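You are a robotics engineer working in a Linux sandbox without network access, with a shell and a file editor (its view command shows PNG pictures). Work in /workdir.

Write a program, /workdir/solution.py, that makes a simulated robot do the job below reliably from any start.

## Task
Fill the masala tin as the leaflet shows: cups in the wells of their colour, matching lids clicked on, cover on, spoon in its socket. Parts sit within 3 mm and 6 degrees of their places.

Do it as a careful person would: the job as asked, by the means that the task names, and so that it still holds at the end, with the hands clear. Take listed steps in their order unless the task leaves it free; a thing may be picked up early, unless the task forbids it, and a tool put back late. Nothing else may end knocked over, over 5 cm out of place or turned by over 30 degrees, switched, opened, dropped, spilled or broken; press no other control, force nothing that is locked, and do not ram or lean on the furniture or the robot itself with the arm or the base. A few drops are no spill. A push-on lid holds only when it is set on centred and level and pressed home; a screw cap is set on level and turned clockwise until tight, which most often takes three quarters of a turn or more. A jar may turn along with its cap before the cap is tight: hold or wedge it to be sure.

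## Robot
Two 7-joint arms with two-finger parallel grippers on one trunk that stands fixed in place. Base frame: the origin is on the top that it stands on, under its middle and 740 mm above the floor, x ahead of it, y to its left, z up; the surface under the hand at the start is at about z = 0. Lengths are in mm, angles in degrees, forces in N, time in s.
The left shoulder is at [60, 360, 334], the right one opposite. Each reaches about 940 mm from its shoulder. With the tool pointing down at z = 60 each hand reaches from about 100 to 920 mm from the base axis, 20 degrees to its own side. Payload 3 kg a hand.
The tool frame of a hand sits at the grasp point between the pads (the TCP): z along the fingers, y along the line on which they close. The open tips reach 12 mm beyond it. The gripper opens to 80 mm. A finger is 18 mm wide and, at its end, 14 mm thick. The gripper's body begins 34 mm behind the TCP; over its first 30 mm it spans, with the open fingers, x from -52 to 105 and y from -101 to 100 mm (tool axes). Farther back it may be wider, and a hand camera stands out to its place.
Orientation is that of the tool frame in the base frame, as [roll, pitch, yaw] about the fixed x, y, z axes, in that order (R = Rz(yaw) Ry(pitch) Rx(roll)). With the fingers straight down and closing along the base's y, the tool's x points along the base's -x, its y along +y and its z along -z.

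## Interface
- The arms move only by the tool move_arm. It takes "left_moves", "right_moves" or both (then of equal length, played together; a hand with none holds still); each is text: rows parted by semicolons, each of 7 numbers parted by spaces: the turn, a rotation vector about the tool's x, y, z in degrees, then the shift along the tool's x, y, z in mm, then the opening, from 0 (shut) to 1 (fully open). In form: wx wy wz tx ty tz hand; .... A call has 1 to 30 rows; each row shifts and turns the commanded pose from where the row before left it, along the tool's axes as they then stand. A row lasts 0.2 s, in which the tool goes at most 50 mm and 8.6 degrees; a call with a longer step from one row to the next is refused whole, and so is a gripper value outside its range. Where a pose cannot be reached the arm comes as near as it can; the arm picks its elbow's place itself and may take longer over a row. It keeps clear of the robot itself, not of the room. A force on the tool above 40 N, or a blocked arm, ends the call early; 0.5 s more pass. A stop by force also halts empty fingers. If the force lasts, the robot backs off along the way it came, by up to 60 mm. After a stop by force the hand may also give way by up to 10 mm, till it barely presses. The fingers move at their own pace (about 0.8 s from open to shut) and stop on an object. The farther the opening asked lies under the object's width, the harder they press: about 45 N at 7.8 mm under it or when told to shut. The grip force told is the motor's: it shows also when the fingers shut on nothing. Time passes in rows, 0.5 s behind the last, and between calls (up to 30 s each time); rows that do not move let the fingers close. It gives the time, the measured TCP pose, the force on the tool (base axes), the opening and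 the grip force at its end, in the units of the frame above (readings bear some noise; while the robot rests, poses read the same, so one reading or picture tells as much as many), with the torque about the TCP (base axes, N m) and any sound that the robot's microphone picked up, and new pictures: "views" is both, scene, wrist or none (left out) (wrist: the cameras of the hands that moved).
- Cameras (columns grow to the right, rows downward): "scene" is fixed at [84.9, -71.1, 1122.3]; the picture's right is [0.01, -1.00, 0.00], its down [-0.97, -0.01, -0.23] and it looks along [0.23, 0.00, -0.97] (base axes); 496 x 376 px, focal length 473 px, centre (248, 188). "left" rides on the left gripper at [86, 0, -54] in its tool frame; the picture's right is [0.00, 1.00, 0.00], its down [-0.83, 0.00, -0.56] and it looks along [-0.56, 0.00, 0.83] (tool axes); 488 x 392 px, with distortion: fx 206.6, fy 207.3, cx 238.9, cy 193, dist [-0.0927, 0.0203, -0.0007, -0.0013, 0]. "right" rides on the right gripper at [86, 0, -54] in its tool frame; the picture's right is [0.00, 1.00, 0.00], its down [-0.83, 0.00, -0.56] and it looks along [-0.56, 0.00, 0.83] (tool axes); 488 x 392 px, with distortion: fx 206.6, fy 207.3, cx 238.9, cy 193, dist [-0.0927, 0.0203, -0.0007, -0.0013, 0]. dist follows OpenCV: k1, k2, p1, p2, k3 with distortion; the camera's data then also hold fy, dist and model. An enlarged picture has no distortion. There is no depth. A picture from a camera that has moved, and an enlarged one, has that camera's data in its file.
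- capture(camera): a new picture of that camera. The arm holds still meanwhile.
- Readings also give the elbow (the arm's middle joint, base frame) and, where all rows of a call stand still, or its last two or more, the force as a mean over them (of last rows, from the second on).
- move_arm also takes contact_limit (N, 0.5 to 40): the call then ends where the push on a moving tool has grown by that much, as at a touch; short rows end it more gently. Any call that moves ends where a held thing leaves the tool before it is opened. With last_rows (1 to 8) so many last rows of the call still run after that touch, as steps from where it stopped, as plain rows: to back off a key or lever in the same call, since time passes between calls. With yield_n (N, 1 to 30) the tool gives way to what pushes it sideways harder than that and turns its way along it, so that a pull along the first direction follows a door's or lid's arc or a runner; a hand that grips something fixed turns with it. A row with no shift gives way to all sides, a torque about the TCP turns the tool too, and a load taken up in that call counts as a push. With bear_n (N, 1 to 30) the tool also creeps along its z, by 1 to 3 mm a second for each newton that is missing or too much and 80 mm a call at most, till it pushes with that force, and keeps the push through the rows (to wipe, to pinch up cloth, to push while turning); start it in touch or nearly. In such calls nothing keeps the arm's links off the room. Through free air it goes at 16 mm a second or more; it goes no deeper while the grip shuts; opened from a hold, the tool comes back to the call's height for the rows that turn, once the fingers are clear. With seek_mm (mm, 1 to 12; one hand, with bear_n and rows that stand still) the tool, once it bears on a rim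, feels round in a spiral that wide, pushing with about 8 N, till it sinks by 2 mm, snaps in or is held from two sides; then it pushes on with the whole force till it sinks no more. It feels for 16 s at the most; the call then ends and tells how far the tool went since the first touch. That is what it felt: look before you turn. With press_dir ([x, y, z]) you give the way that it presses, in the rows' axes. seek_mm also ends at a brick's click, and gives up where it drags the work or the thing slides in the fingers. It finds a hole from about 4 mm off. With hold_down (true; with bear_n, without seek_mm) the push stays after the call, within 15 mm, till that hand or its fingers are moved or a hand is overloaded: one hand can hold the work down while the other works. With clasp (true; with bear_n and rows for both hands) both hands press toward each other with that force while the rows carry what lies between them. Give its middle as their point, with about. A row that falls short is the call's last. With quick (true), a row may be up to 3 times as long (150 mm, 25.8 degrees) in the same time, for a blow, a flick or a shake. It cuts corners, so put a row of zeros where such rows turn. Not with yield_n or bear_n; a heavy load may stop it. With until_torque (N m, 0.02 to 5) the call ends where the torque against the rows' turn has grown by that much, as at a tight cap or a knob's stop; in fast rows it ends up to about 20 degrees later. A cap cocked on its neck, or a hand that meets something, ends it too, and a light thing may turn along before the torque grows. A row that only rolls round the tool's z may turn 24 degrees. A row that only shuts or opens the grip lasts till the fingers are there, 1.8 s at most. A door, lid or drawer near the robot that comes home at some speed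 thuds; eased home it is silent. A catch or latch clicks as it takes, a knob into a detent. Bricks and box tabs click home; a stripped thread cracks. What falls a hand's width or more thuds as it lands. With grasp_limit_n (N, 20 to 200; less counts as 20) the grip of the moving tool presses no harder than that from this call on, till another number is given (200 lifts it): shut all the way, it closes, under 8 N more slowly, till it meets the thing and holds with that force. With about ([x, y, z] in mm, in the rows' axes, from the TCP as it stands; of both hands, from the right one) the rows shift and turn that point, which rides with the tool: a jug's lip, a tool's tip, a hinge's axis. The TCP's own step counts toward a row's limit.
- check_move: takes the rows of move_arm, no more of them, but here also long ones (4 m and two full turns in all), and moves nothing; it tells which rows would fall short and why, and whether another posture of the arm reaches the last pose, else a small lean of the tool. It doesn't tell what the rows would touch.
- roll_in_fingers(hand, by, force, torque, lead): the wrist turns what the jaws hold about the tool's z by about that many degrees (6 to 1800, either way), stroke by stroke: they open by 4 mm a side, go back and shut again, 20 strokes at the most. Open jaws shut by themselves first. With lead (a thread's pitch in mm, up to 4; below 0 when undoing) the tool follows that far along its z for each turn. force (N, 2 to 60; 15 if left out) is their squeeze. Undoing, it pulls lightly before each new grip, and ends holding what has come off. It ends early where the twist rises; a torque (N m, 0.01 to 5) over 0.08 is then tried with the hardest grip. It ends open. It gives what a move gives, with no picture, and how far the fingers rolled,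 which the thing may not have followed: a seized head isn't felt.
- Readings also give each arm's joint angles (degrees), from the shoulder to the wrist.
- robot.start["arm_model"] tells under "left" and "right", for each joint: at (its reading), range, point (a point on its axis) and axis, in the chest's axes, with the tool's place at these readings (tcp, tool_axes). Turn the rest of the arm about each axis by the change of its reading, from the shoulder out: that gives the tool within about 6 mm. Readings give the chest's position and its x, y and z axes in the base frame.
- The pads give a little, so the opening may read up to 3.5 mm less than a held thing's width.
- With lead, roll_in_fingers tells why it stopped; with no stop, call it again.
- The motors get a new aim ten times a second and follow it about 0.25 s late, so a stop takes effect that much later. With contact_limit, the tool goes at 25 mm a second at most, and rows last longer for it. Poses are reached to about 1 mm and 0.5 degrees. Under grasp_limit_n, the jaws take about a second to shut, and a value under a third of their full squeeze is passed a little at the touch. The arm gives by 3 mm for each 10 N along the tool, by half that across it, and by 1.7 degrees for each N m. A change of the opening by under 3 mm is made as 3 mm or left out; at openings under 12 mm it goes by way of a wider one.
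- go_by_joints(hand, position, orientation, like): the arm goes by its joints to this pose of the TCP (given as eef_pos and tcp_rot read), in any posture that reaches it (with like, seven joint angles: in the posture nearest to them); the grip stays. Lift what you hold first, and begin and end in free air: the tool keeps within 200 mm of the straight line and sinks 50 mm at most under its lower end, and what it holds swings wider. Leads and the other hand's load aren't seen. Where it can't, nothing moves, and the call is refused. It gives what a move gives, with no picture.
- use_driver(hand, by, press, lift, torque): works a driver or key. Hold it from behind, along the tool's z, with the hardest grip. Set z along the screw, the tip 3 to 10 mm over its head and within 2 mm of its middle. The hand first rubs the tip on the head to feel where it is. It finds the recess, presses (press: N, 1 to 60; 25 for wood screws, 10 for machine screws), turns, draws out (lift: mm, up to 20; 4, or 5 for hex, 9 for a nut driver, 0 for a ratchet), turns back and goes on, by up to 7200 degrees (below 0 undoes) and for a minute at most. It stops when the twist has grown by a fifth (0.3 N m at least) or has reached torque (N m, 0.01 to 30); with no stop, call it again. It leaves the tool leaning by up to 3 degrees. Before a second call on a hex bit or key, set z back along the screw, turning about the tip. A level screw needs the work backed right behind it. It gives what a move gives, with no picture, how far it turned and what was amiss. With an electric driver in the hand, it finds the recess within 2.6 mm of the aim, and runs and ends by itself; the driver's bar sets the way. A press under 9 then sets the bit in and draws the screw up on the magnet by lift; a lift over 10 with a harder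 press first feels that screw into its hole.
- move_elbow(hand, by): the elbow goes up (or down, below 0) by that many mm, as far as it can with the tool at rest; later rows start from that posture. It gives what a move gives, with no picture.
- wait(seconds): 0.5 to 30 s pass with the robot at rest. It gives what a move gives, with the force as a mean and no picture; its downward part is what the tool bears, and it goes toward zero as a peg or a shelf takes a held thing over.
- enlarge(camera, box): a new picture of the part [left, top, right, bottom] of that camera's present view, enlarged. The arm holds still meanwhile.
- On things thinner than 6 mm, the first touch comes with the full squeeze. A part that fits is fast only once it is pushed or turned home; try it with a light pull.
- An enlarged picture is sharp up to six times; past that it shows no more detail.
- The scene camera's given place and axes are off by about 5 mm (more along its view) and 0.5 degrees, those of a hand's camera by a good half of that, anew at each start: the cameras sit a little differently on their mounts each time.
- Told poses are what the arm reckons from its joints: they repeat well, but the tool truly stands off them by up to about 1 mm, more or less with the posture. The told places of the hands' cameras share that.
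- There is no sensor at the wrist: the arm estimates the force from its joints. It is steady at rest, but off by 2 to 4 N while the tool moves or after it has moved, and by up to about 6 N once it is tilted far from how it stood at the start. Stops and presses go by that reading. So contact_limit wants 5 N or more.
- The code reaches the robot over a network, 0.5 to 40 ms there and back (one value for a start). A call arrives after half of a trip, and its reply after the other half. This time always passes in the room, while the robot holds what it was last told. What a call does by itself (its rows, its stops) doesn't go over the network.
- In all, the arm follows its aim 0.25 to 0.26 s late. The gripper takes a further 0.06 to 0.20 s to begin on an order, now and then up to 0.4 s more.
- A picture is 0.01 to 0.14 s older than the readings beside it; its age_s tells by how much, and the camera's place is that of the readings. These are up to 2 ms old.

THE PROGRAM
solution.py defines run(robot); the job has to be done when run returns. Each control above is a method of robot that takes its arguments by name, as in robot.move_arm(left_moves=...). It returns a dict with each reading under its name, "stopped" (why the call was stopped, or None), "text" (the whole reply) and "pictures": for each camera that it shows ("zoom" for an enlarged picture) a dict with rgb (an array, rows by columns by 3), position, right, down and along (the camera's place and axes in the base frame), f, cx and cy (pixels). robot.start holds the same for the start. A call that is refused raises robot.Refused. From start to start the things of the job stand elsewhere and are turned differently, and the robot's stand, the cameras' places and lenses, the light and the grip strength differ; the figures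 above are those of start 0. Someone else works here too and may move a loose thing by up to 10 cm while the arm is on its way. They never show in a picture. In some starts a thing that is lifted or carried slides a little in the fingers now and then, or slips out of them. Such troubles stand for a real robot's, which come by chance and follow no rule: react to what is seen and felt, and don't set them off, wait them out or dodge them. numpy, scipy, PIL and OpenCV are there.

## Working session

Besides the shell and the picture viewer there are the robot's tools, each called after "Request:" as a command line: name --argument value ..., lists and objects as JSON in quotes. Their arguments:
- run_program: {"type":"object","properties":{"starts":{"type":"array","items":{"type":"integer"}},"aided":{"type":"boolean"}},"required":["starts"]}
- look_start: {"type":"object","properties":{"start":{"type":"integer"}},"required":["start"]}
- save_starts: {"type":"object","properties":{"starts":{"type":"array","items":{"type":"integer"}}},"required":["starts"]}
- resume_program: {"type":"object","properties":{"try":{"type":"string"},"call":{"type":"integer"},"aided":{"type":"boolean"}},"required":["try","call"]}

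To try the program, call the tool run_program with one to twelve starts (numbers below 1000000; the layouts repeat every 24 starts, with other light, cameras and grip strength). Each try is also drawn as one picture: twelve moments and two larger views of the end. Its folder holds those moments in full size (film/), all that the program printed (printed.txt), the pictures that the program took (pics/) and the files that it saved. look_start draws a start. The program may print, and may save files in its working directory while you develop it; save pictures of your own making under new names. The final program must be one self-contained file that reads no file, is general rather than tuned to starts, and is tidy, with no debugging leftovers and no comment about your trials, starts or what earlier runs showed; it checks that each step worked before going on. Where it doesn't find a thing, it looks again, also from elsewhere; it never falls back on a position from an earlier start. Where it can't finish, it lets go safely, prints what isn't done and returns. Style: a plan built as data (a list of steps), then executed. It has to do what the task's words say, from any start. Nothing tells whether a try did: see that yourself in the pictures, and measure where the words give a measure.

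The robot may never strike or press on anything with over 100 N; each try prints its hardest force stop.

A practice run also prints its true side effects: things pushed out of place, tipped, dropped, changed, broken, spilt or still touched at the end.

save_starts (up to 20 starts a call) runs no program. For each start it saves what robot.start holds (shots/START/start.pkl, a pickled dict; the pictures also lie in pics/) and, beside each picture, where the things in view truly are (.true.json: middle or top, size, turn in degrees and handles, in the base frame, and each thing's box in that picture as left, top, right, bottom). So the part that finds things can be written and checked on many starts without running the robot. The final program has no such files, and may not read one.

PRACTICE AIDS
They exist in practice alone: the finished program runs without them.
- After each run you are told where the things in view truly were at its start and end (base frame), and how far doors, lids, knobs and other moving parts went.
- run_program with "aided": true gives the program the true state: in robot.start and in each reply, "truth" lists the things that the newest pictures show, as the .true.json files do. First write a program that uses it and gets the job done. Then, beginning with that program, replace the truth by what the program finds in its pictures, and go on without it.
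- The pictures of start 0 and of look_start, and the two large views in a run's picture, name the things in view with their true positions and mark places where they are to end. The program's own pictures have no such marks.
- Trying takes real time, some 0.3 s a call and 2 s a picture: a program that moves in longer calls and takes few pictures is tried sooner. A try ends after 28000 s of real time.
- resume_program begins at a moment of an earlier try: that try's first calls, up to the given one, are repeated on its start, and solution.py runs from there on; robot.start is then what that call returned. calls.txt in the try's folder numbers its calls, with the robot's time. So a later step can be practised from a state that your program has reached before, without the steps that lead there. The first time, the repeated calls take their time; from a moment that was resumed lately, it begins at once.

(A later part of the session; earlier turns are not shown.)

Request:
run_program --starts '[41,42,45,46,47,50]' --aided true

```text
start 41: the program ran to its end; ended at 248 s after 166 calls; force stops 0; side effects: none; picture: runs/031_start41/film.png
truly, at the start (base frame, mm): masala tin base middle [366.0, 84.0, 18.0], turned -87.0 degrees; masala cup middle [403.0, 377.0, 21.0], turned -37.0 degrees; turmeric cup middle [226.0, 278.0, 21.0], turned 104.0 degrees; chilli cup middle [223.0, 506.0, 21.0], turned -166.0 degrees; fennel cup middle [431.0, 283.0, 21.0], turned 14.0 degrees; mustard cup middle [558.0, 229.0, 21.0], turned -131.0 degrees; cumin cup middle [544.0, 308.0, 21.0], turned 172.0 degrees; coriander cup middle [308.0, 388.0, 21.0], turned -63.0 degrees; masala tin cover middle [442.0, -250.0, 43.0], turned 7.0 degrees; spice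 spoon middle [539.0, 112.0, 6.0], turned -134.0 degrees; masala lid middle [184.0, -19.0, 12.0], turned -171.0 degrees; turmeric lid middle [528.0, 426.0, 12.0], turned -130.0 degrees; chilli lid middle [433.0, 453.0, 12.0], turned -92.0 degrees; fennel lid middle [248.0, -99.0, 12.0], turned -109.0 degrees; mustard lid middle [443.0, 548.0, 12.0], turned -74.0 degrees; cumin lid middle [161.0, -251.0, 12.0], turned 80.0 degrees
truly, at the end (base frame, mm): masala tin base middle [366.0, 84.0, 18.0], turned -87.0 degrees; masala cup middle [403.0, 377.0, 21.0], turned -37.0 degrees; turmeric cup middle [226.0, 278.0, 21.0], turned 104.0 degrees; chilli cup middle [223.0, 506.0, 21.0], turned -166.0 degrees; fennel cup middle [431.0, 283.0, 21.0], turned 14.0 degrees; mustard cup middle [558.0, 229.0, 21.0], turned -131.0 degrees; cumin cup middle [544.0, 308.0, 21.0], turned 172.0 degrees; coriander cup middle [308.0, 388.0, 21.0], turned -63.0 degrees; masala tin cover middle [365.0, 100.0, 59.0], turned 10.0 degrees; spice spoon middle [371.0, -33.0, 57.0], turned -88.0 degrees; masala lid middle [184.0, -19.0, 12.0], turned -171.0 degrees; turmeric lid middle [528.0, 426.0, 12.0], turned -130.0 degrees; chilli lid middle [433.0, 453.0, 12.0], turned -92.0 degrees; fennel lid middle [248.0, -99.0, 12.0], turned -109.0 degrees; mustard lid middle [443.0, 548.0, 12.0], turned -74.0 degrees; cumin lid middle [161.0, -251.0, 12.0], turned 80.0 degrees
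lay the spoon ready: not where it was: spoon
The masala tin is filled and closed.

start 42: the program ran to its end; ended at 226 s after 144 calls; force stops 0; side effects: none; picture: runs/031_start42/film.png
truly, at the start (base frame, mm): masala tin base middle [359.0, -141.0, 18.0], turned -90.0 degrees; masala cup middle [368.0, 160.0, 21.0], turned 103.0 degrees; turmeric cup middle [511.0, 97.0, 21.0], turned 42.0 degrees; chilli cup middle [276.0, 255.0, 21.0], turned -108.0 degrees; fennel cup middle [298.0, 73.0, 21.0], turned 72.0 degrees; mustard cup middle [173.0, 206.0, 21.0], turned -60.0 degrees; cumin cup middle [365.0, 351.0, 21.0], turned -75.0 degrees; coriander cup middle [603.0, 220.0, 21.0], turned -136.0 degrees; masala tin cover middle [493.0, -439.0, 43.0], turned -89.0 degrees; spice spoon middle [533.0, -102.0, 6.0], turned 167.0 degrees; masala lid middle [247.0, -471.0, 12.0], turned 102.0 degrees; turmeric lid middle [286.0, 177.0, 12.0], turned -169.0 degrees; chilli lid middle [195.0, 111.0, 12.0], turned -35.0 degrees; fennel lid middle [80.0, -109.0, 12.0], turned 28.0 degrees; mustard lid middle [472.0, 238.0, 12.0], turned -85.0 degrees; cumin lid middle [179.0, -251.0, 12.0], turned 1.0 degrees
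truly, at the end (base frame, mm): masala tin base middle [359.0, -141.0, 18.0], turned -90.0 degrees; masala cup middle [368.0, 160.0, 21.0], turned 103.0 degrees; turmeric cup middle [511.0, 97.0, 21.0], turned 42.0 degrees; chilli cup middle [276.0, 255.0, 21.0], turned -108.0 degrees; fennel cup middle [298.0, 73.0, 21.0], turned 72.0 degrees; mustard cup middle [173.0, 206.0, 21.0], turned -60.0 degrees; cumin cup middle [365.0, 351.0, 21.0], turned -75.0 degrees; coriander cup middle [603.0, 220.0, 21.0], turned -136.0 degrees; masala tin cover middle [359.0, -126.0, 59.0], turned -89.0 degrees; spice spoon middle [357.0, -257.0, 57.0], turned -90.0 degrees; masala lid middle [247.0, -471.0, 12.0], turned 102.0 degrees; turmeric lid middle [286.0, 177.0, 12.0], turned -169.0 degrees; chilli lid middle [195.0, 111.0, 12.0], turned -35.0 degrees; fennel lid middle [80.0, -109.0, 12.0], turned 28.0 degrees; mustard lid middle [472.0, 238.0, 12.0], turned -85.0 degrees; cumin lid middle [179.0, -251.0, 12.0], turned 1.0 degrees
The masala tin is filled and closed.

start 45: the program ran to its end; ended at 216 s after 146 calls; force stops 0; side effects: none; picture: runs/031_start45/film.png
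truly, at the start (base frame, mm): masala tin base middle [337.0, -54.0, 18.0], turned -95.0 degrees; masala cup middle [460.0, 402.0, 21.0], turned 113.0 degrees; turmeric cup middle [263.0, 198.0, 21.0], turned 15.0 degrees; chilli cup middle [510.0, 199.0, 21.0], turned 81.0 degrees; fennel cup middle [377.0, 267.0, 21.0], turned -139.0 degrees; mustard cup middle [49.0, 150.0, 21.0], turned -50.0 degrees; cumin cup middle [488.0, -250.0, 21.0], turned 34.0 degrees; coriander cup middle [508.0, 114.0, 21.0], turned 167.0 degrees; masala tin cover middle [474.0, -429.0, 43.0], turned -81.0 degrees; spice spoon middle [555.0, -10.0, 6.0], turned -155.0 degrees; masala lid middle [295.0, -257.0, 12.0], turned -2.0 degrees; turmeric lid middle [248.0, 385.0, 12.0], turned -98.0 degrees; chilli lid middle [143.0, 238.0, 12.0], turned -35.0 degrees; fennel lid middle [140.0, -246.0, 12.0], turned 124.0 degrees; mustard lid middle [296.0, 306.0, 12.0], turned -71.0 degrees; cumin lid middle [146.0, -79.0, 12.0], turned 26.0 degrees
truly, at the end (base frame, mm): masala tin base middle [337.0, -54.0, 18.0], turned -95.0 degrees; turmeric cup middle [263.0, 198.0, 21.0], turned 15.0 degrees; chilli cup middle [510.0, 199.0, 21.0], turned 81.0 degrees; fennel cup middle [377.0, 267.0, 21.0], turned -139.0 degrees; mustard cup middle [49.0, 150.0, 21.0], turned -50.0 degrees; cumin cup middle [488.0, -250.0, 21.0], turned 34.0 degrees; coriander cup middle [508.0, 114.0, 21.0], turned 167.0 degrees; masala tin cover middle [337.0, -40.0, 59.0], turned -86.0 degrees; spice spoon middle [483.0, -27.0, 6.0], turned -179.0 degrees; masala lid middle [295.0, -257.0, 12.0], turned -2.0 degrees; chilli lid middle [143.0, 238.0, 12.0], turned -35.0 degrees; fennel lid middle [140.0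, -246.0, 12.0], turned 124.0 degrees; mustard lid middle [296.0, 306.0, 12.0], turned -71.0 degrees; cumin lid middle [146.0, -79.0, 12.0], turned 26.0 degrees; coriander lid middle [169.0, 141.0, 12.0], turned -175.0 degrees; leaflet middle [708.0, -56.0, 133.0], turned -85.0 degrees
spoon into its socket: the spoon slipped
spoon into its socket: the right arm was held up: out of reach
spoon into its socket: the right arm was held up: out of reach
spoon into its socket: the right arm was held up: out of reach
spoon into its socket: the right arm was held up: out of reach
spoon into its socket: the right arm was held up: out of reach
spoon into its socket: the right arm was held up: out of reach
spoon into its socket: the right arm was held up: out of reach
spoon into its socket: the right arm was held up: out of reach
spoon into its socket: the right arm was held up: out of reach
hands clear: the right arm was held up: out of reach
hands clear: the right arm was held up: out of reach
hands clear: the right arm was held up: out of reach
hands clear: the right arm was held up: out of reach
hands clear: the right arm was held up: out of reach
hands clear: the right arm was held up: out of reach
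hands clear: the right arm was held up: out of reach
hands clear: the right arm was held up: out of reach
hands clear: the right arm was held up: out of reach
hands clear: the right arm was held up: out of reach
Not done: spoon into its socket; hands clear

start 46: the program ran to its end; ended at 363 s after 207 calls; force stops 1, the hardest at 42 N; side effects: none; picture: runs/031_start46/film.png
truly, at the start (base frame, mm): masala tin base middle [343.0, -175.0, 18.0], turned -91.0 degrees; masala cup middle [307.0, 288.0, 21.0], turned -64.0 degrees; turmeric cup middle [571.0, 173.0, 21.0], turned 155.0 degrees; chilli cup middle [121.0, 27.0, 21.0], turned 119.0 degrees; fennel cup middle [456.0, 64.0, 21.0], turned -30.0 degrees; mustard cup middle [88.0, 222.0, 21.0], turned 178.0 degrees; cumin cup middle [503.0, -42.0, 21.0], turned -8.0 degrees; coriander cup middle [359.0, 47.0, 21.0], turned 53.0 degrees; masala tin cover middle [428.0, -493.0, 43.0], turned -15.0 degrees; spice spoon middle [550.0, -167.0, 6.0], turned -138.0 degrees; masala lid middle [224.0, -435.0, 12.0], turned 152.0 degrees; turmeric lid middle [169.0, -161.0, 12.0], turned 70.0 degrees; chilli lid middle [348.0, 166.0, 12.0], turned -19.0 degrees; fennel lid middle [173.0, -277.0, 12.0], turned 155.0 degrees; mustard lid middle [418.0, 268.0, 12.0], turned 130.0 degrees; cumin lid middle [150.0, -642.0, 12.0], turned 123.0 degrees
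truly, at the end (base frame, mm): masala tin base middle [343.0, -175.0, 18.0], turned -91.0 degrees; masala cup middle [307.0, 288.0, 21.0], turned -64.0 degrees; turmeric cup middle [571.0, 173.0, 21.0], turned 155.0 degrees; chilli cup middle [121.0, 27.0, 21.0], turned 119.0 degrees; fennel cup middle [456.0, 64.0, 21.0], turned -30.0 degrees; mustard cup middle [88.0, 222.0, 21.0], turned 178.0 degrees; cumin cup middle [503.0, -42.0, 21.0], turned -8.0 degrees; coriander cup middle [359.0, 47.0, 21.0], turned 53.0 degrees; masala tin cover middle [344.0, -159.0, 59.0], turned -15.0 degrees; spice spoon middle [324.0, -327.0, 6.0], turned 92.0 degrees; masala lid middle [224.0, -435.0, 12.0], turned 152.0 degrees; turmeric lid middle [169.0, -161.0, 12.0], turned 70.0 degrees; chilli lid middle [348.0, 166.0, 12.0], turned -19.0 degrees; fennel lid middle [173.0, -277.0, 12.0], turned 155.0 degrees; mustard lid middle [418.0, 268.0, 12.0], turned 130.0 degrees; cumin lid middle [150.0, -642.0, 12.0], turned 123.0 degrees
spoon into its socket: the left arm was held up: stopped in row 1 (left hand): the force on the tool passed its limit at 42 N (the readings are from after the stop); the commanded pose is now the measured one
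spoon into its socket: no clear way for the right arm
spoon into its socket: no way to take the spoon
spoon into its socket: no clear way for the right arm
spoon into its socket: no way to take the spoon
spoon into its socket: no clear way for the right arm
spoon into its socket: no way to take the spoon
spoon into its socket: no clear way for the right arm
spoon into its socket: no way to take the spoon
spoon into its socket: no clear way for the right arm
Not done: spoon into its socket; hands clear

start 47: the program ran to its end; ended at 404 s after 265 calls; force stops 1, the hardest at 61 N; side effects: none; picture: runs/031_start47/film.png
truly, at the start (base frame, mm): masala tin base middle [370.0, -226.0, 18.0], turned -89.0 degrees; masala cup middle [553.0, -80.0, 21.0], turned 22.0 degrees; turmeric cup middle [566.0, 62.0, 21.0], turned -79.0 degrees; chilli cup middle [129.0, 193.0, 21.0], turned 116.0 degrees; fennel cup middle [330.0, -33.0, 21.0], turned -78.0 degrees; mustard cup middle [435.0, -10.0, 21.0], turned 84.0 degrees; cumin cup middle [445.0, 286.0, 21.0], turned -84.0 degrees; coriander cup middle [445.0, 81.0, 21.0], turned 81.0 degrees; masala tin cover middle [479.0, -579.0, 43.0], turned -174.0 degrees; spice spoon middle [532.0, -291.0, 6.0], turned -143.0 degrees; masala lid middle [179.0, -324.0, 12.0], turned -55.0 degrees; turmeric lid middle [279.0, 111.0, 12.0], turned -102.0 degrees; chilli lid middle [180.0, 0.0, 12.0], turned -58.0 degrees; fennel lid middle [273.0, -525.0, 12.0], turned 134.0 degrees; mustard lid middle [449.0, 164.0, 12.0], turned -99.0 degrees; cumin lid middle [270.0, -431.0, 12.0], turned -72.0 degrees
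truly, at the end (base frame, mm): masala tin base middle [370.0, -226.0, 18.0], turned -89.0 degrees; masala cup middle [553.0, -80.0, 21.0], turned 22.0 degrees; turmeric cup middle [566.0, 62.0, 21.0], turned -79.0 degrees; chilli cup middle [129.0, 193.0, 21.0], turned 116.0 degrees; fennel cup middle [330.0, -33.0, 21.0], turned -78.0 degrees; mustard cup middle [435.0, -10.0, 21.0], turned 84.0 degrees; cumin cup middle [445.0, 286.0, 21.0], turned -84.0 degrees; coriander cup middle [445.0, 81.0, 21.0], turned 81.0 degrees; masala tin cover middle [369.0, -213.0, 59.0], turned -177.0 degrees; spice spoon middle [373.0, -343.0, 57.0], turned -84.0 degrees; masala lid middle [179.0, -324.0, 12.0], turned -55.0 degrees; turmeric lid middle [279.0, 111.0, 12.0], turned -102.0 degrees; chilli lid middle [180.0, 0.0, 12.0], turned -58.0 degrees; fennel lid middle [273.0, -525.0, 12.0], turned 134.0 degrees; mustard lid middle [449.0, 164.0, 12.0], turned -99.0 degrees; cumin lid middle [270.0, -431.0, 12.0], turned -72.0 degrees
spoon into its socket: the right arm was held up: stopped (right hand): the force on the tool passed its limit at 61 N (the readings are from after the stop); the commanded pose is now the measured one
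The masala tin is filled and closed.

start 50: the program ran to its end; ended at 251 s after 148 calls; force stops 0; side effects: none; picture: runs/031_start50/film.png
truly, at the start (base frame, mm): masala tin base middle [306.0, -226.0, 18.0], turned -83.0 degrees; masala cup middle [405.0, 168.0, 21.0], turned -110.0 degrees; turmeric cup middle [365.0, 5.0, 21.0], turned 81.0 degrees; chilli cup middle [364.0, 253.0, 21.0], turned -16.0 degrees; fennel cup middle [510.0, -64.0, 21.0], turned -177.0 degrees; mustard cup middle [125.0, 12.0, 21.0], turned 179.0 degrees; cumin cup middle [454.0, 27.0, 21.0], turned -38.0 degrees; coriander cup middle [540.0, 87.0, 21.0], turned -60.0 degrees; masala tin cover middle [427.0, -556.0, 43.0], turned 177.0 degrees; spice spoon middle [512.0, -195.0, 6.0], turned -153.0 degrees; masala lid middle [493.0, -330.0, 12.0], turned 115.0 degrees; turmeric lid middle [189.0, 168.0, 12.0], turned -117.0 degrees; chilli lid middle [225.0, -29.0, 12.0], turned 51.0 degrees; mustard lid middle [224.0, 282.0, 12.0], turned -139.0 degrees; cumin lid middle [232.0, -555.0, 12.0], turned 8.0 degrees; coriander lid middle [211.0, 78.0, 12.0], turned -124.0 degrees
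truly, at the end (base frame, mm): masala tin base middle [306.0, -226.0, 18.0], turned -83.0 degrees; masala cup middle [405.0, 168.0, 21.0], turned -110.0 degrees; turmeric cup middle [365.0, 5.0, 21.0], turned 81.0 degrees; chilli cup middle [364.0, 253.0, 21.0], turned -16.0 degrees; fennel cup middle [510.0, -64.0, 21.0], turned -177.0 degrees; mustard cup middle [125.0, 12.0, 21.0], turned 179.0 degrees; cumin cup middle [454.0, 27.0, 21.0], turned -38.0 degrees; coriander cup middle [540.0, 87.0, 21.0], turned -60.0 degrees; masala tin cover middle [303.0, -211.0, 59.0], turned -57.0 degrees; spice spoon middle [317.0, -342.0, 57.0], turned -95.0 degrees; masala lid middle [493.0, -330.0, 12.0], turned 115.0 degrees; turmeric lid middle [189.0, 168.0, 12.0], turned -117.0 degrees; chilli lid middle [225.0, -29.0, 12.0], turned 51.0 degrees; fennel lid middle [80.0, -500.0, 12.0], turned -87.0 degrees; mustard lid middle [224.0, 282.0, 12.0], turned -139.0 degrees; cumin lid middle [232.0, -555.0, 12.0], turned 8.0 degrees
The masala tin is filled and closed.
```

```bash
cd /workdir; for d in runs/031*; do echo == $d; awk '/# STEP spoon/{p=1} p' $d/log.txt | grep -e '^#' -e 'in hand' -e 'confirm tin' | grep -v -e take -e STEP -e END | cut -c1-120; done
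```

```text
== runs/031_start41
    in hand False [0.48, 0.34, 0.5] [-0.0,-2.7,-1.2,0.0,0.1] err [-1.   0.3  1.5] tilt 45.0 yaw 90.0
    in hand False [0.5, 0.55, 0.48] [-0.7,-0.4,-0.4,0.0,-0.8] err [-0.4  0.5  1.7] tilt 0.0 yaw -88.0
    confirm tin True 0.77 0.00 by [0.6,0.4,0.0,0.0] err [0.1 1.1 0. ] tilt 0
    in hand False [0.94, 0.57, 0.54] [0.1,-0.9,-0.2,0.0,-0.3] err [-0.8 -0.3  0.6] tilt 1.0 yaw -88.0
    confirm tin True 0.73 0.00 by [0.1,-0.6,0.0,-0.1] err [0.2 0.5 0. ] tilt 0
## second aim [-0.1,0.7,0.2,0.2,0.3]
## peck [0.0,0.0] [1.1,0.4] IN  20.54 [2.2,0.5,1.7] 21.30
## peck [0.0,1.5] [1.0,1.6] IN  20.74 [0.4,1.2,0.6] 21.30
## peck [0.0,-1.5] [1.4,-0.9] out 33.34 [1.1,1.8,1.3] 21.30
## peck [1.5,0.0] [2.7,-0.1] out 32.94 [0.9,0.4,1.3] 21.30
## peck [-1.5,0.0] [-0.2,0.3] IN  21.74 [0.5,0.6,0.8] 21.30
## peck [0.0,3.0] [1.1,3.7] out 33.24 [0.7,1.3,2.3] 21.30
## peck [0.0,-3.0] [1.2,-2.6] out 33.44 [0.5,2.0,1.2] 21.30
## peck [3.0,0.0] [4.7,0.6] out 33.44 [1.0,1.5,0.7] 21.30
## peck [-3.0,0.0] [-1.2,0.5] out 33.04 [1.9,1.9,1.1] 21.30
## peck [0.0,0.0] [1.2,0.5] IN  22.04 [1.0,1.3,1.2] 21.30
    in hand False [0.0, 0.51, 0.51] [-0.3,-0.7,-0.1,0.0,-0.2] err [-0.   0.2  1.3] tilt 1.0 yaw -88.0
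    confirm tin True 0.73 0.00 by [0.0,0.1,0.0,0.0] err [0.2 0.6 0. ] tilt 0
## third aim [0.4,0.6,0.1,0.1,0.2]
#  lower True dz 1.14 dxy [1.5,0.5] snap False
#   is_home spoon True 0.74 [-0.1,0.6] err [ 0.1 -0.8 -0.5] tilt 0.0 yaw -88.0
## PRINT 247.90 The masala tin is filled and closed.
== runs/031_start42
    in hand False [0.53, 0.36, 0.54] [-0.8,-1.3,0.1,0.0,-0.7] err [-0.1 -1.1  0.3] tilt 45.0 yaw 90.0
    in hand False [0.54, 0.65, 0.6] [-0.5,-1.3,-0.0,0.0,0.1] err [-1.1 -1.2 -1.1] tilt 1.0 yaw -90.0
    confirm tin True 0.77 0.00 by [-1.0,0.4,0.0,-0.3] err [-0.5  1.2  0. ] tilt 0
    in hand False [0.95, 0.76, 0.68] [-0.1,-3.1,-0.5,0.0,-1.0] err [-1.4 -4.2 -1.6] tilt 1.0 yaw -90.0
    confirm tin True 0.72 0.00 by [0.1,0.4,0.0,-0.1] err [-0.4  1.6  0. ] tilt 0
## second aim [-0.0,3.0,0.6,-0.1,1.0]
## peck [0.0,0.0] [-1.5,-0.4] IN  22.25 [-1.3,-0.8,1.2] 21.30
## peck [0.0,1.5] [-1.0,1.2] IN  22.15 [-0.5,1.8,-1.0] 21.30
## peck [0.0,-1.5] [-0.7,-2.3] out 30.95 [1.2,-0.1,1.9] 21.30
## peck [1.5,0.0] [0.9,-0.6] IN  22.55 [0.7,-0.7,-0.8] 21.30
## peck [-1.5,0.0] [-2.5,-0.7] out 30.75 [1.1,-0.8,0.7] 21.30
## peck [0.0,3.0] [-0.6,2.2] out 31.15 [2.1,0.1,2.0] 21.30
## peck [0.0,-3.0] [-1.4,-3.7] out 31.15 [0.4,-0.2,-1.1] 21.30
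## peck [3.0,0.0] [2.1,-0.2] out 30.95 [-1.2,1.8,1.4] 21.30
## peck [-3.0,0.0] [-3.5,-0.3] out 31.05 [0.2,1.0,0.1] 21.30
## peck [0.0,0.0] [-1.0,-0.6] out 30.75 [1.0,0.4,1.6] 21.30
    in hand False [0.0, 0.68, 0.63] [-0.4,0.3,-0.1,0.0,-0.2] err [-0.8 -1.9 -1. ] tilt 2.0 yaw -90.0
    confirm tin True 0.73 0.00 by [0.1,0.2,0.0,-0.1] err [-0.3  1.7  0. ] tilt 0
## third aim [0.3,0.5,0.1,-0.0,0.2]
#  lower True dz -1.45 dxy [-1.6,-5.0] snap False
#   is_home spoon True 0.85 [-0.3,1.0] err [-1.   1.2 -0.5] tilt 0.0 yaw -90.0
## PRINT 226.00 The masala tin is filled and closed.
== runs/031_start45
    in hand False [0.68, 0.53, 0.68] [0.2,-1.9,-1.7,0.0,-0.6] err [-0.4 -0.3  1. ] tilt 46.0 yaw 90.0
## PRINT 138.60 spoon into its socket: the spoon slipped
#  find None 3s ['spoon:[ 445. -347.    6.] [ 1.3 -1.4  0. ] tilt 90.0 yaw 66.0']
    in hand False [0.67, 0.53, 0.66] [0.2,-0.6,0.3,0.0,-0.8] err [ 0.1 -0.   1. ] tilt 46.0 yaw 90.0
## PRINT 192.40 spoon into its socket: the right arm was held up: out of reach
## PRINT 203.00 spoon into its socket: the right arm was held up: out of reach
## PRINT 203.70 spoon into its socket: the right arm was held up: out of reach
## PRINT 204.40 spoon into its socket: the right arm was held up: out of reach
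## PRINT 205.40 spoon into its socket: the right arm was held up: out of reach
## PRINT 206.10 spoon into its socket: the right arm was held up: out of reach
## PRINT 206.80 spoon into its socket: the right arm was held up: out of reach
## PRINT 207.50 spoon into its socket: the right arm was held up: out of reach
## PRINT 208.20 spoon into its socket: the right arm was held up: out of reach
## PRINT 209.00 hands clear: the right arm was held up: out of reach
## PRINT 209.90 hands clear: the right arm was held up: out of reach
## PRINT 210.60 hands clear: the right arm was held up: out of reach
## PRINT 211.30 hands clear: the right arm was held up: out of reach
## PRINT 212.10 hands clear: the right arm was held up: out of reach
## PRINT 212.80 hands clear: the right arm was held up: out of reach
## PRINT 213.50 hands clear: the right arm was held up: out of reach
## PRINT 214.40 hands clear: the right arm was held up: out of reach
## PRINT 215.10 hands clear: the right arm was held up: out of reach
## PRINT 215.80 hands clear: the right arm was held up: out of reach
## PRINT 215.80 Not done: spoon into its socket; hands clear
== runs/031_start46
    in hand False [0.46, 0.38, 0.48] [-0.7,-1.6,-0.4,0.0,-0.1] err [-1.1  1.   2.9] tilt 45.0 yaw 90.0
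    in hand False [0.48, 0.5, 0.48] [0.7,-0.4,-0.2,0.0,0.1] err [0.7 1.6 2.6] tilt 0.0 yaw -91.0
    confirm tin True 0.70 0.00 by [3.2,1.2,0.0,-0.9] err [3.  0.8 0. ] tilt 0
    in hand False [0.93, 0.66, 0.63] [-0.2,0.7,-1.1,0.0,-0.8] err [0.8 2.2 0.9] tilt 0.0 yaw -91.0
    confirm tin True 0.68 0.00 by [-0.0,-0.0,0.0,-0.3] err [3.  0.8 0. ] tilt 0
## second aim [-0.5,-0.9,1.1,0.1,0.8]
## peck [0.0,0.0] [0.5,-0.4] IN  22.36 [-1.1,-0.4,2.2] 21.00
## peck [0.0,1.5] [0.8,1.1] IN  22.36 [0.2,0.3,1.6] 21.00
## peck [0.0,-1.5] [0.9,-1.7] out 34.16 [1.0,-1.0,1.7] 21.00
## peck [1.5,0.0] [2.7,-0.5] out 33.96 [0.5,1.8,2.1] 21.00
## peck [-1.5,0.0] [-0.6,-1.0] IN  21.46 [0.7,0.8,3.4] 21.00
## peck [0.0,3.0] [0.5,2.5] out 33.96 [0.0,1.3,1.1] 21.00
## peck [0.0,-3.0] [0.6,-3.3] IN  21.66 [0.2,0.5,2.0] 21.00
## peck [3.0,0.0] [3.2,-0.4] out 34.36 [-0.7,1.7,2.1] 21.00
## peck [-3.0,0.0] [-1.9,-0.8] out 34.26 [0.5,-1.3,2.0] 21.00
## peck [0.0,0.0] [0.6,-0.4] out 34.06 [-1.5,0.2,2.5] 21.00
    in hand False [0.0, 0.62, 0.6] [-0.4,2.3,-0.3,0.0,-0.2] err [0.2 0.6 2.1] tilt 5.0 yaw -91.0
    confirm tin True 0.66 0.00 by [0.2,0.2,0.0,-0.2] err [3.2 1.  0. ] tilt 0
## third aim [-0.6,-1.9,0.3,0.1,0.2]
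#  lower False dz 30.26 dxy [-5.5,-1.7] snap False
    in hand False [0.0, 0.49, 0.48] [1.3,0.6,-0.1,0.0,0.0] err [ 0.4 -2.2 -2. ] tilt 8.0 yaw -94.0
    confirm tin True 0.71 0.00 by [-1.2,-0.2,0.0,0.9] err [2.  0.8 0. ] tilt 0
    in hand False [0.94, 0.45, 0.45] [-0.2,-3.0,0.0,0.0,0.2] err [ 0.5 -5.6 -1.7] tilt 8.0 yaw -94.0
    confirm tin True 0.67 0.00 by [1.0,0.1,0.0,-0.8] err [3.1 0.9 0. ] tilt 0
## second aim [-0.4,3.4,-0.0,-0.1,-0.2]
## peck [0.0,0.0] [0.3,-0.1] out 30.04 [-0.4,0.3,2.2] 21.30
## peck [0.0,1.5] [0.1,1.4] out 30.44 [0.1,1.5,2.4] 21.30
## peck [0.0,-1.5] [-0.1,-1.2] out 30.14 [-0.2,-0.5,2.3] 21.30
## peck [1.5,0.0] [1.2,-0.1] out 30.14 [-1.3,0.5,2.9] 21.30
## peck [-1.5,0.0] [-1.1,0.3] out 29.84 [1.5,0.0,3.2] 21.30
## peck [0.0,3.0] [-0.7,2.2] out 29.54 [-0.8,1.1,2.0] 21.30
## peck [0.0,-3.0] [0.5,-2.6] out 29.84 [1.2,-0.5,1.6] 21.30
## peck [3.0,0.0] [2.7,0.3] out 29.94 [-0.4,0.1,2.8] 21.30
## peck [-3.0,0.0] [-2.8,0.1] out 30.14 [-0.7,-0.7,1.5] 21.30
## peck [0.0,0.0] [-0.1,-0.1] out 29.94 [0.8,-0.3,1.6] 21.30
    in hand False [0.0, 0.58, 0.55] [-0.5,-3.7,0.3,0.0,-0.1] err [ 0.6 -7.4 -2.2] tilt 10.0 yaw -95.0
    confirm tin True 0.63 0.00 by [0.4,1.2,0.0,-0.5] err [3.5 2.1 0. ] tilt 0
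## third aim [-0.8,5.1,-0.3,-0.1,0.1]
#  lower False dz 14.44 dxy [-4.8,-3.4] snap False
    in hand False [0.0, 0.64, 0.64] [-1.8,-0.7,0.3,0.0,0.3] err [ 0.  -6.4 -2.9] tilt 13.0 yaw -99.0
    confirm tin True 0.64 0.00 by [-1.6,1.0,0.0,1.1] err [1.8 3.1 0. ] tilt 0
    in hand False [0.91, 0.57, 0.58] [0.4,0.3,0.3,0.0,0.3] err [ 0.1 -7.8 -2.8] tilt 14.0 yaw -99.0
    confirm tin True 0.57 0.00 by [0.0,-0.1,0.0,0.0] err [1.9 2.9 0. ] tilt 0
## second aim [-0.4,0.4,-0.3,0.0,-0.3]
## PRINT 281.10 spoon into its socket: the left arm was held up: stopped in row 1 (left hand): the force on the tool pas
#  find None 3s ['spoon:[ 318. -316.    6.] [-2.5 -0.5  0. ] tilt 90.0 yaw 92.0']
## PRINT 315.60 spoon into its socket: no clear way for the right arm
## PRINT 327.90 spoon into its socket: no clear way for the right arm
## PRINT 339.40 spoon into its socket: no clear way for the right arm
## PRINT 349.80 spoon into its socket: no clear way for the right arm
## PRINT 349.80 spoon into its socket: no clear way for the right arm
## PRINT 362.60 Not done: spoon into its socket; hands clear
== runs/031_start47
    in hand False [0.41, 0.32, 0.43] [-0.1,-2.2,0.1,0.0,-0.7] err [0.1 1.1 3.5] tilt 45.0 yaw 90.0
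## PRINT 160.70 spoon into its socket: the right arm was held up: stopped (right hand): the force on the tool passed its
    in hand False [0.44, 0.38, 0.47] [-0.0,-1.3,0.1,0.0,-0.1] err [-0.1  0.1  2.1] tilt 45.0 yaw 90.0
    in hand False [0.47, 0.53, 0.45] [0.4,1.2,-0.7,0.0,-0.8] err [-0.1  2.2  1.3] tilt 0.0 yaw -89.0
    confirm tin True 0.73 0.00 by [0.8,1.3,0.0,-0.1] err [1.5 1.  0. ] tilt 0
    in hand False [0.84, 0.54, 0.53] [-0.0,-0.4,-0.3,0.0,-0.1] err [0.5 1.6 0.6] tilt 1.0 yaw -89.0
    confirm tin True 0.67 0.00 by [0.2,0.4,0.0,-0.1] err [1.7 1.4 0. ] tilt 0
## second aim [0.1,0.8,0.3,-0.0,0.1]
## peck [0.0,0.0] [-0.3,0.6] IN  21.56 [0.4,-1.2,1.1] 21.50
## peck [0.0,1.5] [-1.0,1.9] IN  21.06 [-0.1,-0.3,1.8] 21.50
## peck [0.0,-1.5] [-0.7,-0.1] out 32.66 [-0.5,-0.6,1.2] 21.50
## peck [1.5,0.0] [0.8,0.9] IN  21.26 [-0.2,-1.3,1.5] 21.50
## peck [-1.5,0.0] [-1.9,1.5] IN  21.26 [-0.4,-1.7,2.2] 21.50
## peck [0.0,3.0] [-0.2,4.3] out 32.86 [0.0,-1.5,0.6] 21.50
## peck [0.0,-3.0] [-0.5,-1.1] out 33.06 [1.6,0.0,1.0] 21.50
## peck [3.0,0.0] [2.5,1.6] out 32.96 [-0.6,-0.8,0.9] 21.50
## peck [-3.0,0.0] [-3.1,1.3] out 33.06 [-0.2,-0.1,1.0] 21.50
## peck [0.0,0.0] [-0.6,1.6] out 32.76 [-0.1,0.1,1.1] 21.50
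    in hand False [0.0, 0.52, 0.47] [-0.3,-0.6,-0.1,0.0,-0.1] err [0.5 1.  1.3] tilt 2.0 yaw -89.0
    confirm tin True 0.66 0.00 by [-0.0,-0.3,0.0,-0.1] err [1.6 1.1 0. ] tilt 0
## third aim [0.2,0.7,0.1,-0.0,0.1]
#  lower False dz 29.16 dxy [-5.7,5.1] snap False
    in hand False [0.0, 0.36, 0.36] [2.0,-2.2,0.1,0.0,-0.0] err [ 0.2  0.2 -2.8] tilt 3.0 yaw -88.0
    confirm tin True 0.74 0.00 by [0.1,-0.9,0.0,0.0] err [1.7 0.2 0. ] tilt 0
    in hand False [0.88, 0.3, 0.3] [1.5,-4.0,-0.1,0.0,-0.1] err [ 1.7 -3.8 -2.8] tilt 4.0 yaw -88.0
    confirm tin True 0.64 0.00 by [0.3,1.2,0.0,-0.0] err [2.  1.4 0. ] tilt 0
## second aim [-1.1,3.6,0.1,0.0,0.1]
## peck [0.0,0.0] [0.2,0.1] out 28.92 [0.4,-1.3,0.6] 21.80
## peck [0.0,1.5] [0.4,1.1] out 29.12 [0.2,-1.1,0.5] 21.80
## peck [0.0,-1.5] [-0.6,-1.1] out 28.82 [-0.3,-1.1,1.1] 21.80
## peck [1.5,0.0] [1.2,0.5] out 29.12 [0.8,-1.3,1.6] 21.80
## peck [-1.5,0.0] [-1.5,0.0] out 29.12 [0.6,-0.7,0.9] 21.80
## peck [0.0,3.0] [0.1,3.4] out 29.42 [0.8,-1.1,1.7] 21.80
## peck [0.0,-3.0] [0.6,-2.3] out 29.12 [-0.1,-0.4,1.8] 21.80
## peck [3.0,0.0] [2.6,0.1] out 29.22 [-0.2,-1.1,1.2] 21.80
## peck [-3.0,0.0] [-3.2,0.6] out 29.02 [0.5,-0.9,0.8] 21.80
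## peck [0.0,0.0] [0.2,1.1] out 29.12 [0.5,-0.3,1.4] 21.80
    in hand False [0.31, 0.34, 0.32] [0.1,-2.7,-0.1,0.0,0.1] err [ 0.8 -3.2 -3.5] tilt 3.0 yaw -88.0
    confirm tin True 0.66 0.00 by [-0.5,0.1,0.0,0.0] err [1.5 1.5 0. ] tilt 0
## third aim [-0.2,3.7,0.1,0.0,-0.1]
#  lower False dz 29.12 dxy [5.8,1.0] snap False
    in hand False [0.0, 0.55, 0.5] [-1.2,-1.8,0.2,0.0,0.3] err [ 0.7 -1.1 -2.3] tilt 1.0 yaw -84.0
    confirm tin True 0.73 0.00 by [0.1,-0.9,0.0,0.0] err [1.6 0.6 0. ] tilt 0
    in hand False [0.86, 0.54, 0.48] [-0.3,-2.3,-0.2,0.0,-0.3] err [ 0.1 -3.4 -2.9] tilt 1.0 yaw -84.0
    confirm tin True 0.65 0.00 by [0.2,0.4,0.0,-0.1] err [1.8 1.  0. ] tilt 0
## second aim [0.4,2.4,0.2,0.0,0.3]
## peck [0.0,0.0] [0.2,-0.5] IN  21.54 [-0.2,-1.1,0.4] 21.50
## peck [0.0,1.5] [0.4,1.3] out 29.34 [0.8,-0.7,1.6] 21.50
## peck [0.0,-1.5] [0.3,-1.9] IN  21.14 [-0.5,-1.7,1.1] 21.50
## peck [1.5,0.0] [1.9,0.4] out 29.34 [0.0,-1.5,1.6] 21.50
## peck [-1.5,0.0] [-1.1,-0.1] IN  21.74 [0.3,-1.4,1.4] 21.50
## peck [0.0,3.0] [0.3,3.2] out 29.34 [0.6,-0.8,1.4] 21.50
## peck [0.0,-3.0] [0.4,-1.8] out 29.24 [0.8,-0.8,1.5] 21.50
## peck [3.0,0.0] [3.5,1.0] out 29.54 [-0.1,-0.8,0.8] 21.50
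## peck [-3.0,0.0] [-2.7,0.5] out 29.54 [1.1,-0.1,1.5] 21.50
## peck [0.0,0.0] [-0.0,1.2] IN  21.34 [0.7,-0.8,0.8] 21.50
    in hand False [0.0, 0.52, 0.4] [0.0,-2.5,-0.3,0.0,-0.3] err [ 0.2 -2.2 -2.5] tilt 1.0 yaw -84.0
    confirm tin True 0.67 0.00 by [0.1,0.4,0.0,-0.0] err [2.  1.4 0. ] tilt 0
## third aim [0.2,3.0,0.3,0.0,0.3]
#  lower True dz -2.36 dxy [0.7,1.1] snap False
#   is_home spoon True 0.69 [-0.1,1.3] err [ 0.2  1.9 -0.5] tilt 0.0 yaw -84.0
## PRINT 404.20 The masala tin is filled and closed.
== runs/031_start50
    in hand False [0.49, 0.27, 0.56] [0.5,-3.8,-0.6,0.0,-0.5] err [0.1 1.9 5.5] tilt 45.0 yaw 89.0
    in hand False [0.56, 0.5, 0.44] [-0.9,1.1,-0.4,0.0,-0.6] err [-0.5  4.5  4.8] tilt 1.0 yaw -85.0
    confirm tin True 0.74 0.00 by [0.4,0.9,0.0,0.7] err [0.8 2.2 0. ] tilt 0
    in hand False [0.96, 0.41, 0.43] [-0.1,0.6,-0.3,0.0,-0.2] err [-1.1  4.2  4. ] tilt 1.0 yaw -85.0
    confirm tin True 0.71 0.00 by [-0.2,0.3,0.0,0.2] err [0.5 2.5 0. ] tilt 0
## second aim [0.7,0.6,0.3,0.0,0.2]
## peck [0.0,0.0] [0.3,1.1] IN  18.94 [0.7,-0.4,0.1] 21.40
## peck [0.0,1.5] [-0.3,2.5] IN  18.74 [-0.6,-1.3,-0.1] 21.40
## peck [0.0,-1.5] [-0.2,-0.1] IN  17.84 [-2.5,0.2,-0.2] 21.40
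## peck [1.5,0.0] [0.6,1.0] IN  17.14 [-1.5,0.5,-1.3] 21.20
## peck [-1.5,0.0] [-0.9,0.6] IN  16.74 [-1.4,-1.3,-1.4] 21.20
## peck [0.0,3.0] [-0.7,4.1] IN  16.84 [-1.8,0.7,0.5] 21.20
## peck [0.0,-3.0] [-0.5,-1.6] IN  16.44 [-0.5,0.7,0.9] 21.20
## peck [3.0,0.0] [2.2,0.9] IN  15.54 [-1.4,-0.4,0.1] 21.20
## peck [-3.0,0.0] [-1.8,1.0] IN  15.44 [1.1,-2.0,-1.6] 21.20
## peck [0.0,0.0] [-0.8,0.9] IN  14.64 [1.8,-0.7,-1.8] 21.20
    in hand False [0.0, 0.44, 0.41] [-0.1,-0.1,-0.6,0.0,-0.4] err [-1.4  3.8  3.6] tilt 2.0 yaw -86.0
    confirm tin True 0.72 0.00 by [0.2,-0.3,0.0,-0.3] err [0.7 2.1 0. ] tilt 0
## third aim [0.4,0.7,0.6,0.0,0.4]
#  lower True dz 0.64 dxy [-6.2,2.6] snap False
#   is_home spoon True 0.53 [-3.4,1.3] err [ 3.1  1.4 -0.5] tilt 4.0 yaw -95.0
## PRINT 251.10 The masala tin is filled and closed.
```

```bash
cd /workdir && grep -B14 -A3 'PRINT 138.60' runs/031_start45/log.txt | grep -v pic| cut -c1-200; echo ...; grep -B10 -A8 'PRINT 192.40' runs/031_start45/log.txt | grep -v pic| cut -c1-330; echo; echo 47; grep -B7 -A12 'PRINT 160.70' runs/031_start47/log.txt | grep -v pic | cut -c1-200; echo 46;  grep -A16 'PRINT 281.10' runs/031_start46/log.txt | grep -v pic | cut -c1-160; grep -A12 'find None 3s' runs/031_start46/log.txt | tail -14 | cut -c1-160
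```

```text
      l move 115.30 [340.0,499.8,600.1,385.1,0.0] F [1.4,-0.5,0.0] w 52.90  
      l go_b 117.70 [450.2,70.7,288.9,449.7,45.6] F [-0.4,1.9,1.6] w 52.90  
    in hand False [0.68, 0.53, 0.68] [0.2,-1.9,-1.7,0.0,-0.6] err [-0.4 -0.3  1. ] tilt 46.0 yaw 90.0
      l move 122.30 [449.3,14.2,234.8,449.7,45.0] F [0.3,1.4,1.0] w 52.90 {'contact_limit': 8.0} 
      l move 123.40 [449.4,14.3,234.8,449.7,45.0] F [1.2,1.4,1.1] w 21.10  
      r move 124.50 [449.5,-25.4,205.6,450.3,-44.7] F [1.5,0.6,2.3] w 46.20  
      r move 126.50 [449.4,-117.6,298.6,450.3,-44.7] F [0.3,1.7,1.3] w 46.20  
      r go_b 128.60 [459.4,-390.2,123.5,396.0,27.1] F [-0.7,0.6,0.6] w 46.20  
      r go_b 131.00 [340.1,-499.9,599.7,335.2,-0.1] F [-0.4,0.2,-0.9] w 46.20  
      l move 137.70 [337.7,-154.2,193.9,282.4,4.4] F [0.8,-0.1,-0.5] w 21.10  
      l move 138.60 [327.7,-169.7,190.4,266.3,0.4] F [2.5,0.4,-0.2] w 0.00  ['stopped in row 3 (left hand): the held thing left the tool; the commanded pose is now the measured one']
## PRINT 138.60 spoon into its socket: the spoon slipped
      l move 139.30 [327.3,-170.1,200.0,266.3,0.4] F [2.3,1.1,-0.2] w 0.00  
      l move 140.70 [327.4,-170.0,200.1,266.3,0.4] F [2.6,1.0,-0.4] w 79.90  
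      l go_b 142.80 [410.2,130.6,339.6,360.0,0.0] F [1.3,-0.8,0.3] w 79.90  
...
      l move 181.80 [340.0,500.1,599.6,385.0,-0.1] F [1.3,0.2,0.4] w 52.90  
      l go_b 184.10 [450.3,69.1,286.3,449.8,45.7] F [0.8,0.4,2.1] w 52.90  
    in hand False [0.67, 0.53, 0.66] [0.2,-0.6,0.3,0.0,-0.8] err [ 0.1 -0.   1. ] tilt 46.0 yaw 90.0
      l move 188.70 [450.6,14.7,233.5,449.6,44.6] F [0.2,2.0,1.8] w 52.90 {'contact_limit': 8.0} 
      l move 189.80 [450.6,14.7,233.4,449.6,44.6] F [0.1,1.8,1.7] w 21.30  
      r move 190.90 [449.9,-25.7,203.6,450.2,-44.9] F [0.7,0.1,2.6] w 46.20  
      r move 192.40 [449.2,-78.7,256.2,449.7,-45.0] F [1.3,0.7,2.4] w 46.20  ['right hand out of reach, approached as far as the arm can: row 5 (row 5: joint 5, 6 at its end (1 is at the shoulder); short by 18.0 mm and 0.0 degrees)']
## PRINT 192.40 spoon into its socket: the right arm was held up: out of reach
      l move 193.20 [450.6,14.4,233.4,449.6,44.6] F [0.2,2.0,1.3] w 21.30  
      l move 199.90 [450.9,14.7,89.9,449.7,44.6] F [0.3,2.3,3.6] w 21.10 {'contact_limit': 8.0} ["stopped in row 30 (left hand): the force on the tool changed by as much as was asked; the commanded pose now lies on the row's line, as far along as the tool got"]
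      l move 201.40 [450.1,14.6,90.2,449.6,44.6] F [-1.0,1.9,3.6] w 30.00  
      l move 202.30 [449.6,13.7,120.1,449.6,44.6] F [0.4,1.0,1.9] w 30.00  
      r move 203.00 [448.0,-84.0,261.9,449.3,-45.0] F [0.4,0.8,2.2] w 46.20  ['right hand out of reach, approached as far as the arm can: row 1 (row 1: joint 5, 6 at its end (1 is at the shoulder); short by 11.0 mm and 1.0 degrees)']
## PRINT 203.00 spoon into its socket: the right arm was held up: out of reach
      r move 203.70 [446.7,-88.9,266.0,449.3,-45.5] F [1.7,0.2,1.5] w 46.20  ['right hand out of reach, approached as far as the arm can: row 1 (row 1: joint 5, 6 at its end (1 is at the shoulder); short by 10.0 mm and 1.0 degrees)']
## PRINT 203.70 spoon into its socket: the right arm was held up: out of reach

47
    in hand False [0.41, 0.32, 0.43] [-0.1,-2.2,0.1,0.0,-0.7] err [0.1 1.1 3.5] tilt 45.0 yaw 90.0
      l move 154.30 [450.4,13.4,237.7,449.7,44.7] F [0.0,-0.2,0.4] w 53.10 {'contact_limit': 8.0} 
      l move 155.90 [450.3,13.1,237.8,449.8,44.3] F [0.2,-1.0,-0.1] w 21.20  
      r move 157.00 [450.2,-25.1,206.7,449.8,-44.9] F [0.7,0.2,-0.2] w 45.50  
      r move 158.90 [450.9,-118.1,298.7,449.8,-44.9] F [-0.5,0.4,0.2] w 45.50  
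      r go_b 160.70 [445.7,-255.9,101.2,421.5,2.9] F [0.8,0.2,-1.4] w 42.60  ['stopped (right hand): the force on the tool passed its limit at 61 N (the readings are from after the stop); the commande
## PRINT 160.70 spoon into its socket: the right arm was held up: stopped (right hand): the force on the tool passed its limit at 61 N (the readings are from after the stop); the commanded pose is now
      l move 163.80 [591.0,212.7,96.8,449.8,59.5] F [-1.5,0.0,-0.7] w 21.20  
      l move 165.90 [590.4,212.9,58.2,449.8,59.5] F [0.6,-0.2,1.3] w 21.20 {'contact_limit': 8.0} 
      l move 167.70 [590.9,212.9,41.4,449.8,59.5] F [0.4,0.2,0.9] w 21.20 {'contact_limit': 6} 
      l move 169.10 [590.8,212.8,41.4,449.8,59.5] F [0.3,0.0,0.6] w 30.20  
      l move 171.20 [590.6,212.9,105.3,449.8,59.5] F [-2.1,-1.4,-0.1] w 30.20  
#  take spoon right [590.8,169.9,6.0,449.9,0.0] lean 0.00 turn 0.00 h 469.86 merit 49.50 to [450.0,-25.7,205.7,450.0,-45.0]
      l go_b 174.00 [339.7,500.6,599.6,385.2,-0.2] F [0.7,-2.2,0.2] w 30.20  
      r move 175.90 [445.4,-254.8,151.0,421.6,2.7] F [0.5,-0.6,-1.1] w 45.80  
      r go_b 178.20 [405.4,-317.7,128.7,395.2,22.3] F [1.3,0.1,-1.7] w 45.80  
      r go_b 180.60 [400.1,-250.3,300.1,359.8,0.0] F [1.3,0.5,-0.1] w 45.80  
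      r go_b 183.80 [590.5,170.5,103.2,470.0,-0.1] F [0.6,-0.8,-1.0] w 45.80  
46
## PRINT 281.10 spoon into its socket: the left arm was held up: stopped in row 1 (left hand): the force on the tool passed its limit at 42 N (the readings are 
      l move 282.50 [339.4,-300.2,156.8,268.8,-1.3] F [0.9,-0.2,2.6] w 21.60  
      l move 283.60 [339.6,-301.1,156.6,268.8,-1.4] F [-0.2,0.0,2.2] w 21.30 {'contact_limit': 8.0} ["stopped in row 3 (left hand): the force on the tool change
      l move 284.50 [339.8,-300.0,156.4,268.8,-1.4] F [-1.7,-0.1,1.0] w 30.30  
      l move 285.50 [340.0,-299.7,186.1,268.8,-1.4] F [0.7,1.5,0.7] w 30.30  
      l move 286.80 [340.0,-299.8,186.1,268.8,-1.4] F [-0.1,0.0,1.1] w 79.80  
      l go_b 289.30 [410.0,130.4,339.4,360.1,-0.1] F [0.0,-0.8,1.0] w 79.80  
      l go_b 290.90 [410.0,130.1,339.6,360.0,34.1] F [-0.6,-0.2,1.5] w 79.80  
      l go_b 293.70 [409.9,480.2,339.8,360.0,33.9] F [1.4,-0.4,1.2] w 79.80  
      l go_b 295.40 [339.8,499.3,600.4,384.8,0.0] F [0.0,-0.6,1.0] w 79.80  
      r move 296.60 [340.1,-500.5,599.7,335.0,0.1] F [2.5,-0.1,0.7] w 80.10  
      r go_b 298.90 [410.2,-129.5,339.8,360.0,-0.1] F [1.9,-0.6,-0.3] w 80.10  
      r go_b 300.60 [409.8,-129.6,339.7,360.0,33.8] F [0.6,1.2,1.4] w 80.10  
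#  find None 3s ['spoon:[ 318. -316.    6.] [-2.5 -0.5  0. ] tilt 90.0 yaw 92.0']
#  take spoon right [317.6,-315.6,6.0,288.3,0.0] lean 30 turn 0 h 248.35 merit 7.77 to [410.0,-434.0,15.0,225.0,30.0]
      r move 313.40 [410.0,-480.2,340.2,359.9,33.8] F [1.6,0.2,1.4] w 45.90  
      r move 314.40 [409.7,-480.1,390.0,360.0,34.0] F [0.4,0.0,0.5] w 45.90  
      r move 315.60 [410.3,-480.1,440.6,360.0,34.0] F [2.3,0.2,0.4] w 45.90  
## PRINT 315.60 spoon into its socket: no clear way for the right arm
## PRINT 315.60 spoon into its socket: no way to take the spoon
#  take spoon right [317.6,-315.6,6.0,288.3,0.0] lean 30 turn 0 h 248.35 merit 7.77 to [410.0,-434.0,15.0,225.0,30.0]
      r move 326.80 [410.4,-480.3,490.5,360.0,34.0] F [-0.2,-0.4,0.2] w 45.90  
      r move 327.90 [410.9,-480.8,540.2,360.0,34.0] F [2.6,-1.2,0.7] w 45.90  
## PRINT 327.90 spoon into its socket: no clear way for the right arm
## PRINT 327.90 spoon into its socket: no way to take the spoon
#  take spoon right [317.6,-315.6,6.0,288.3,0.0] lean 30 turn 0 h 248.35 merit 7.77 to [410.0,-434.0,15.0,225.0,30.0]
```

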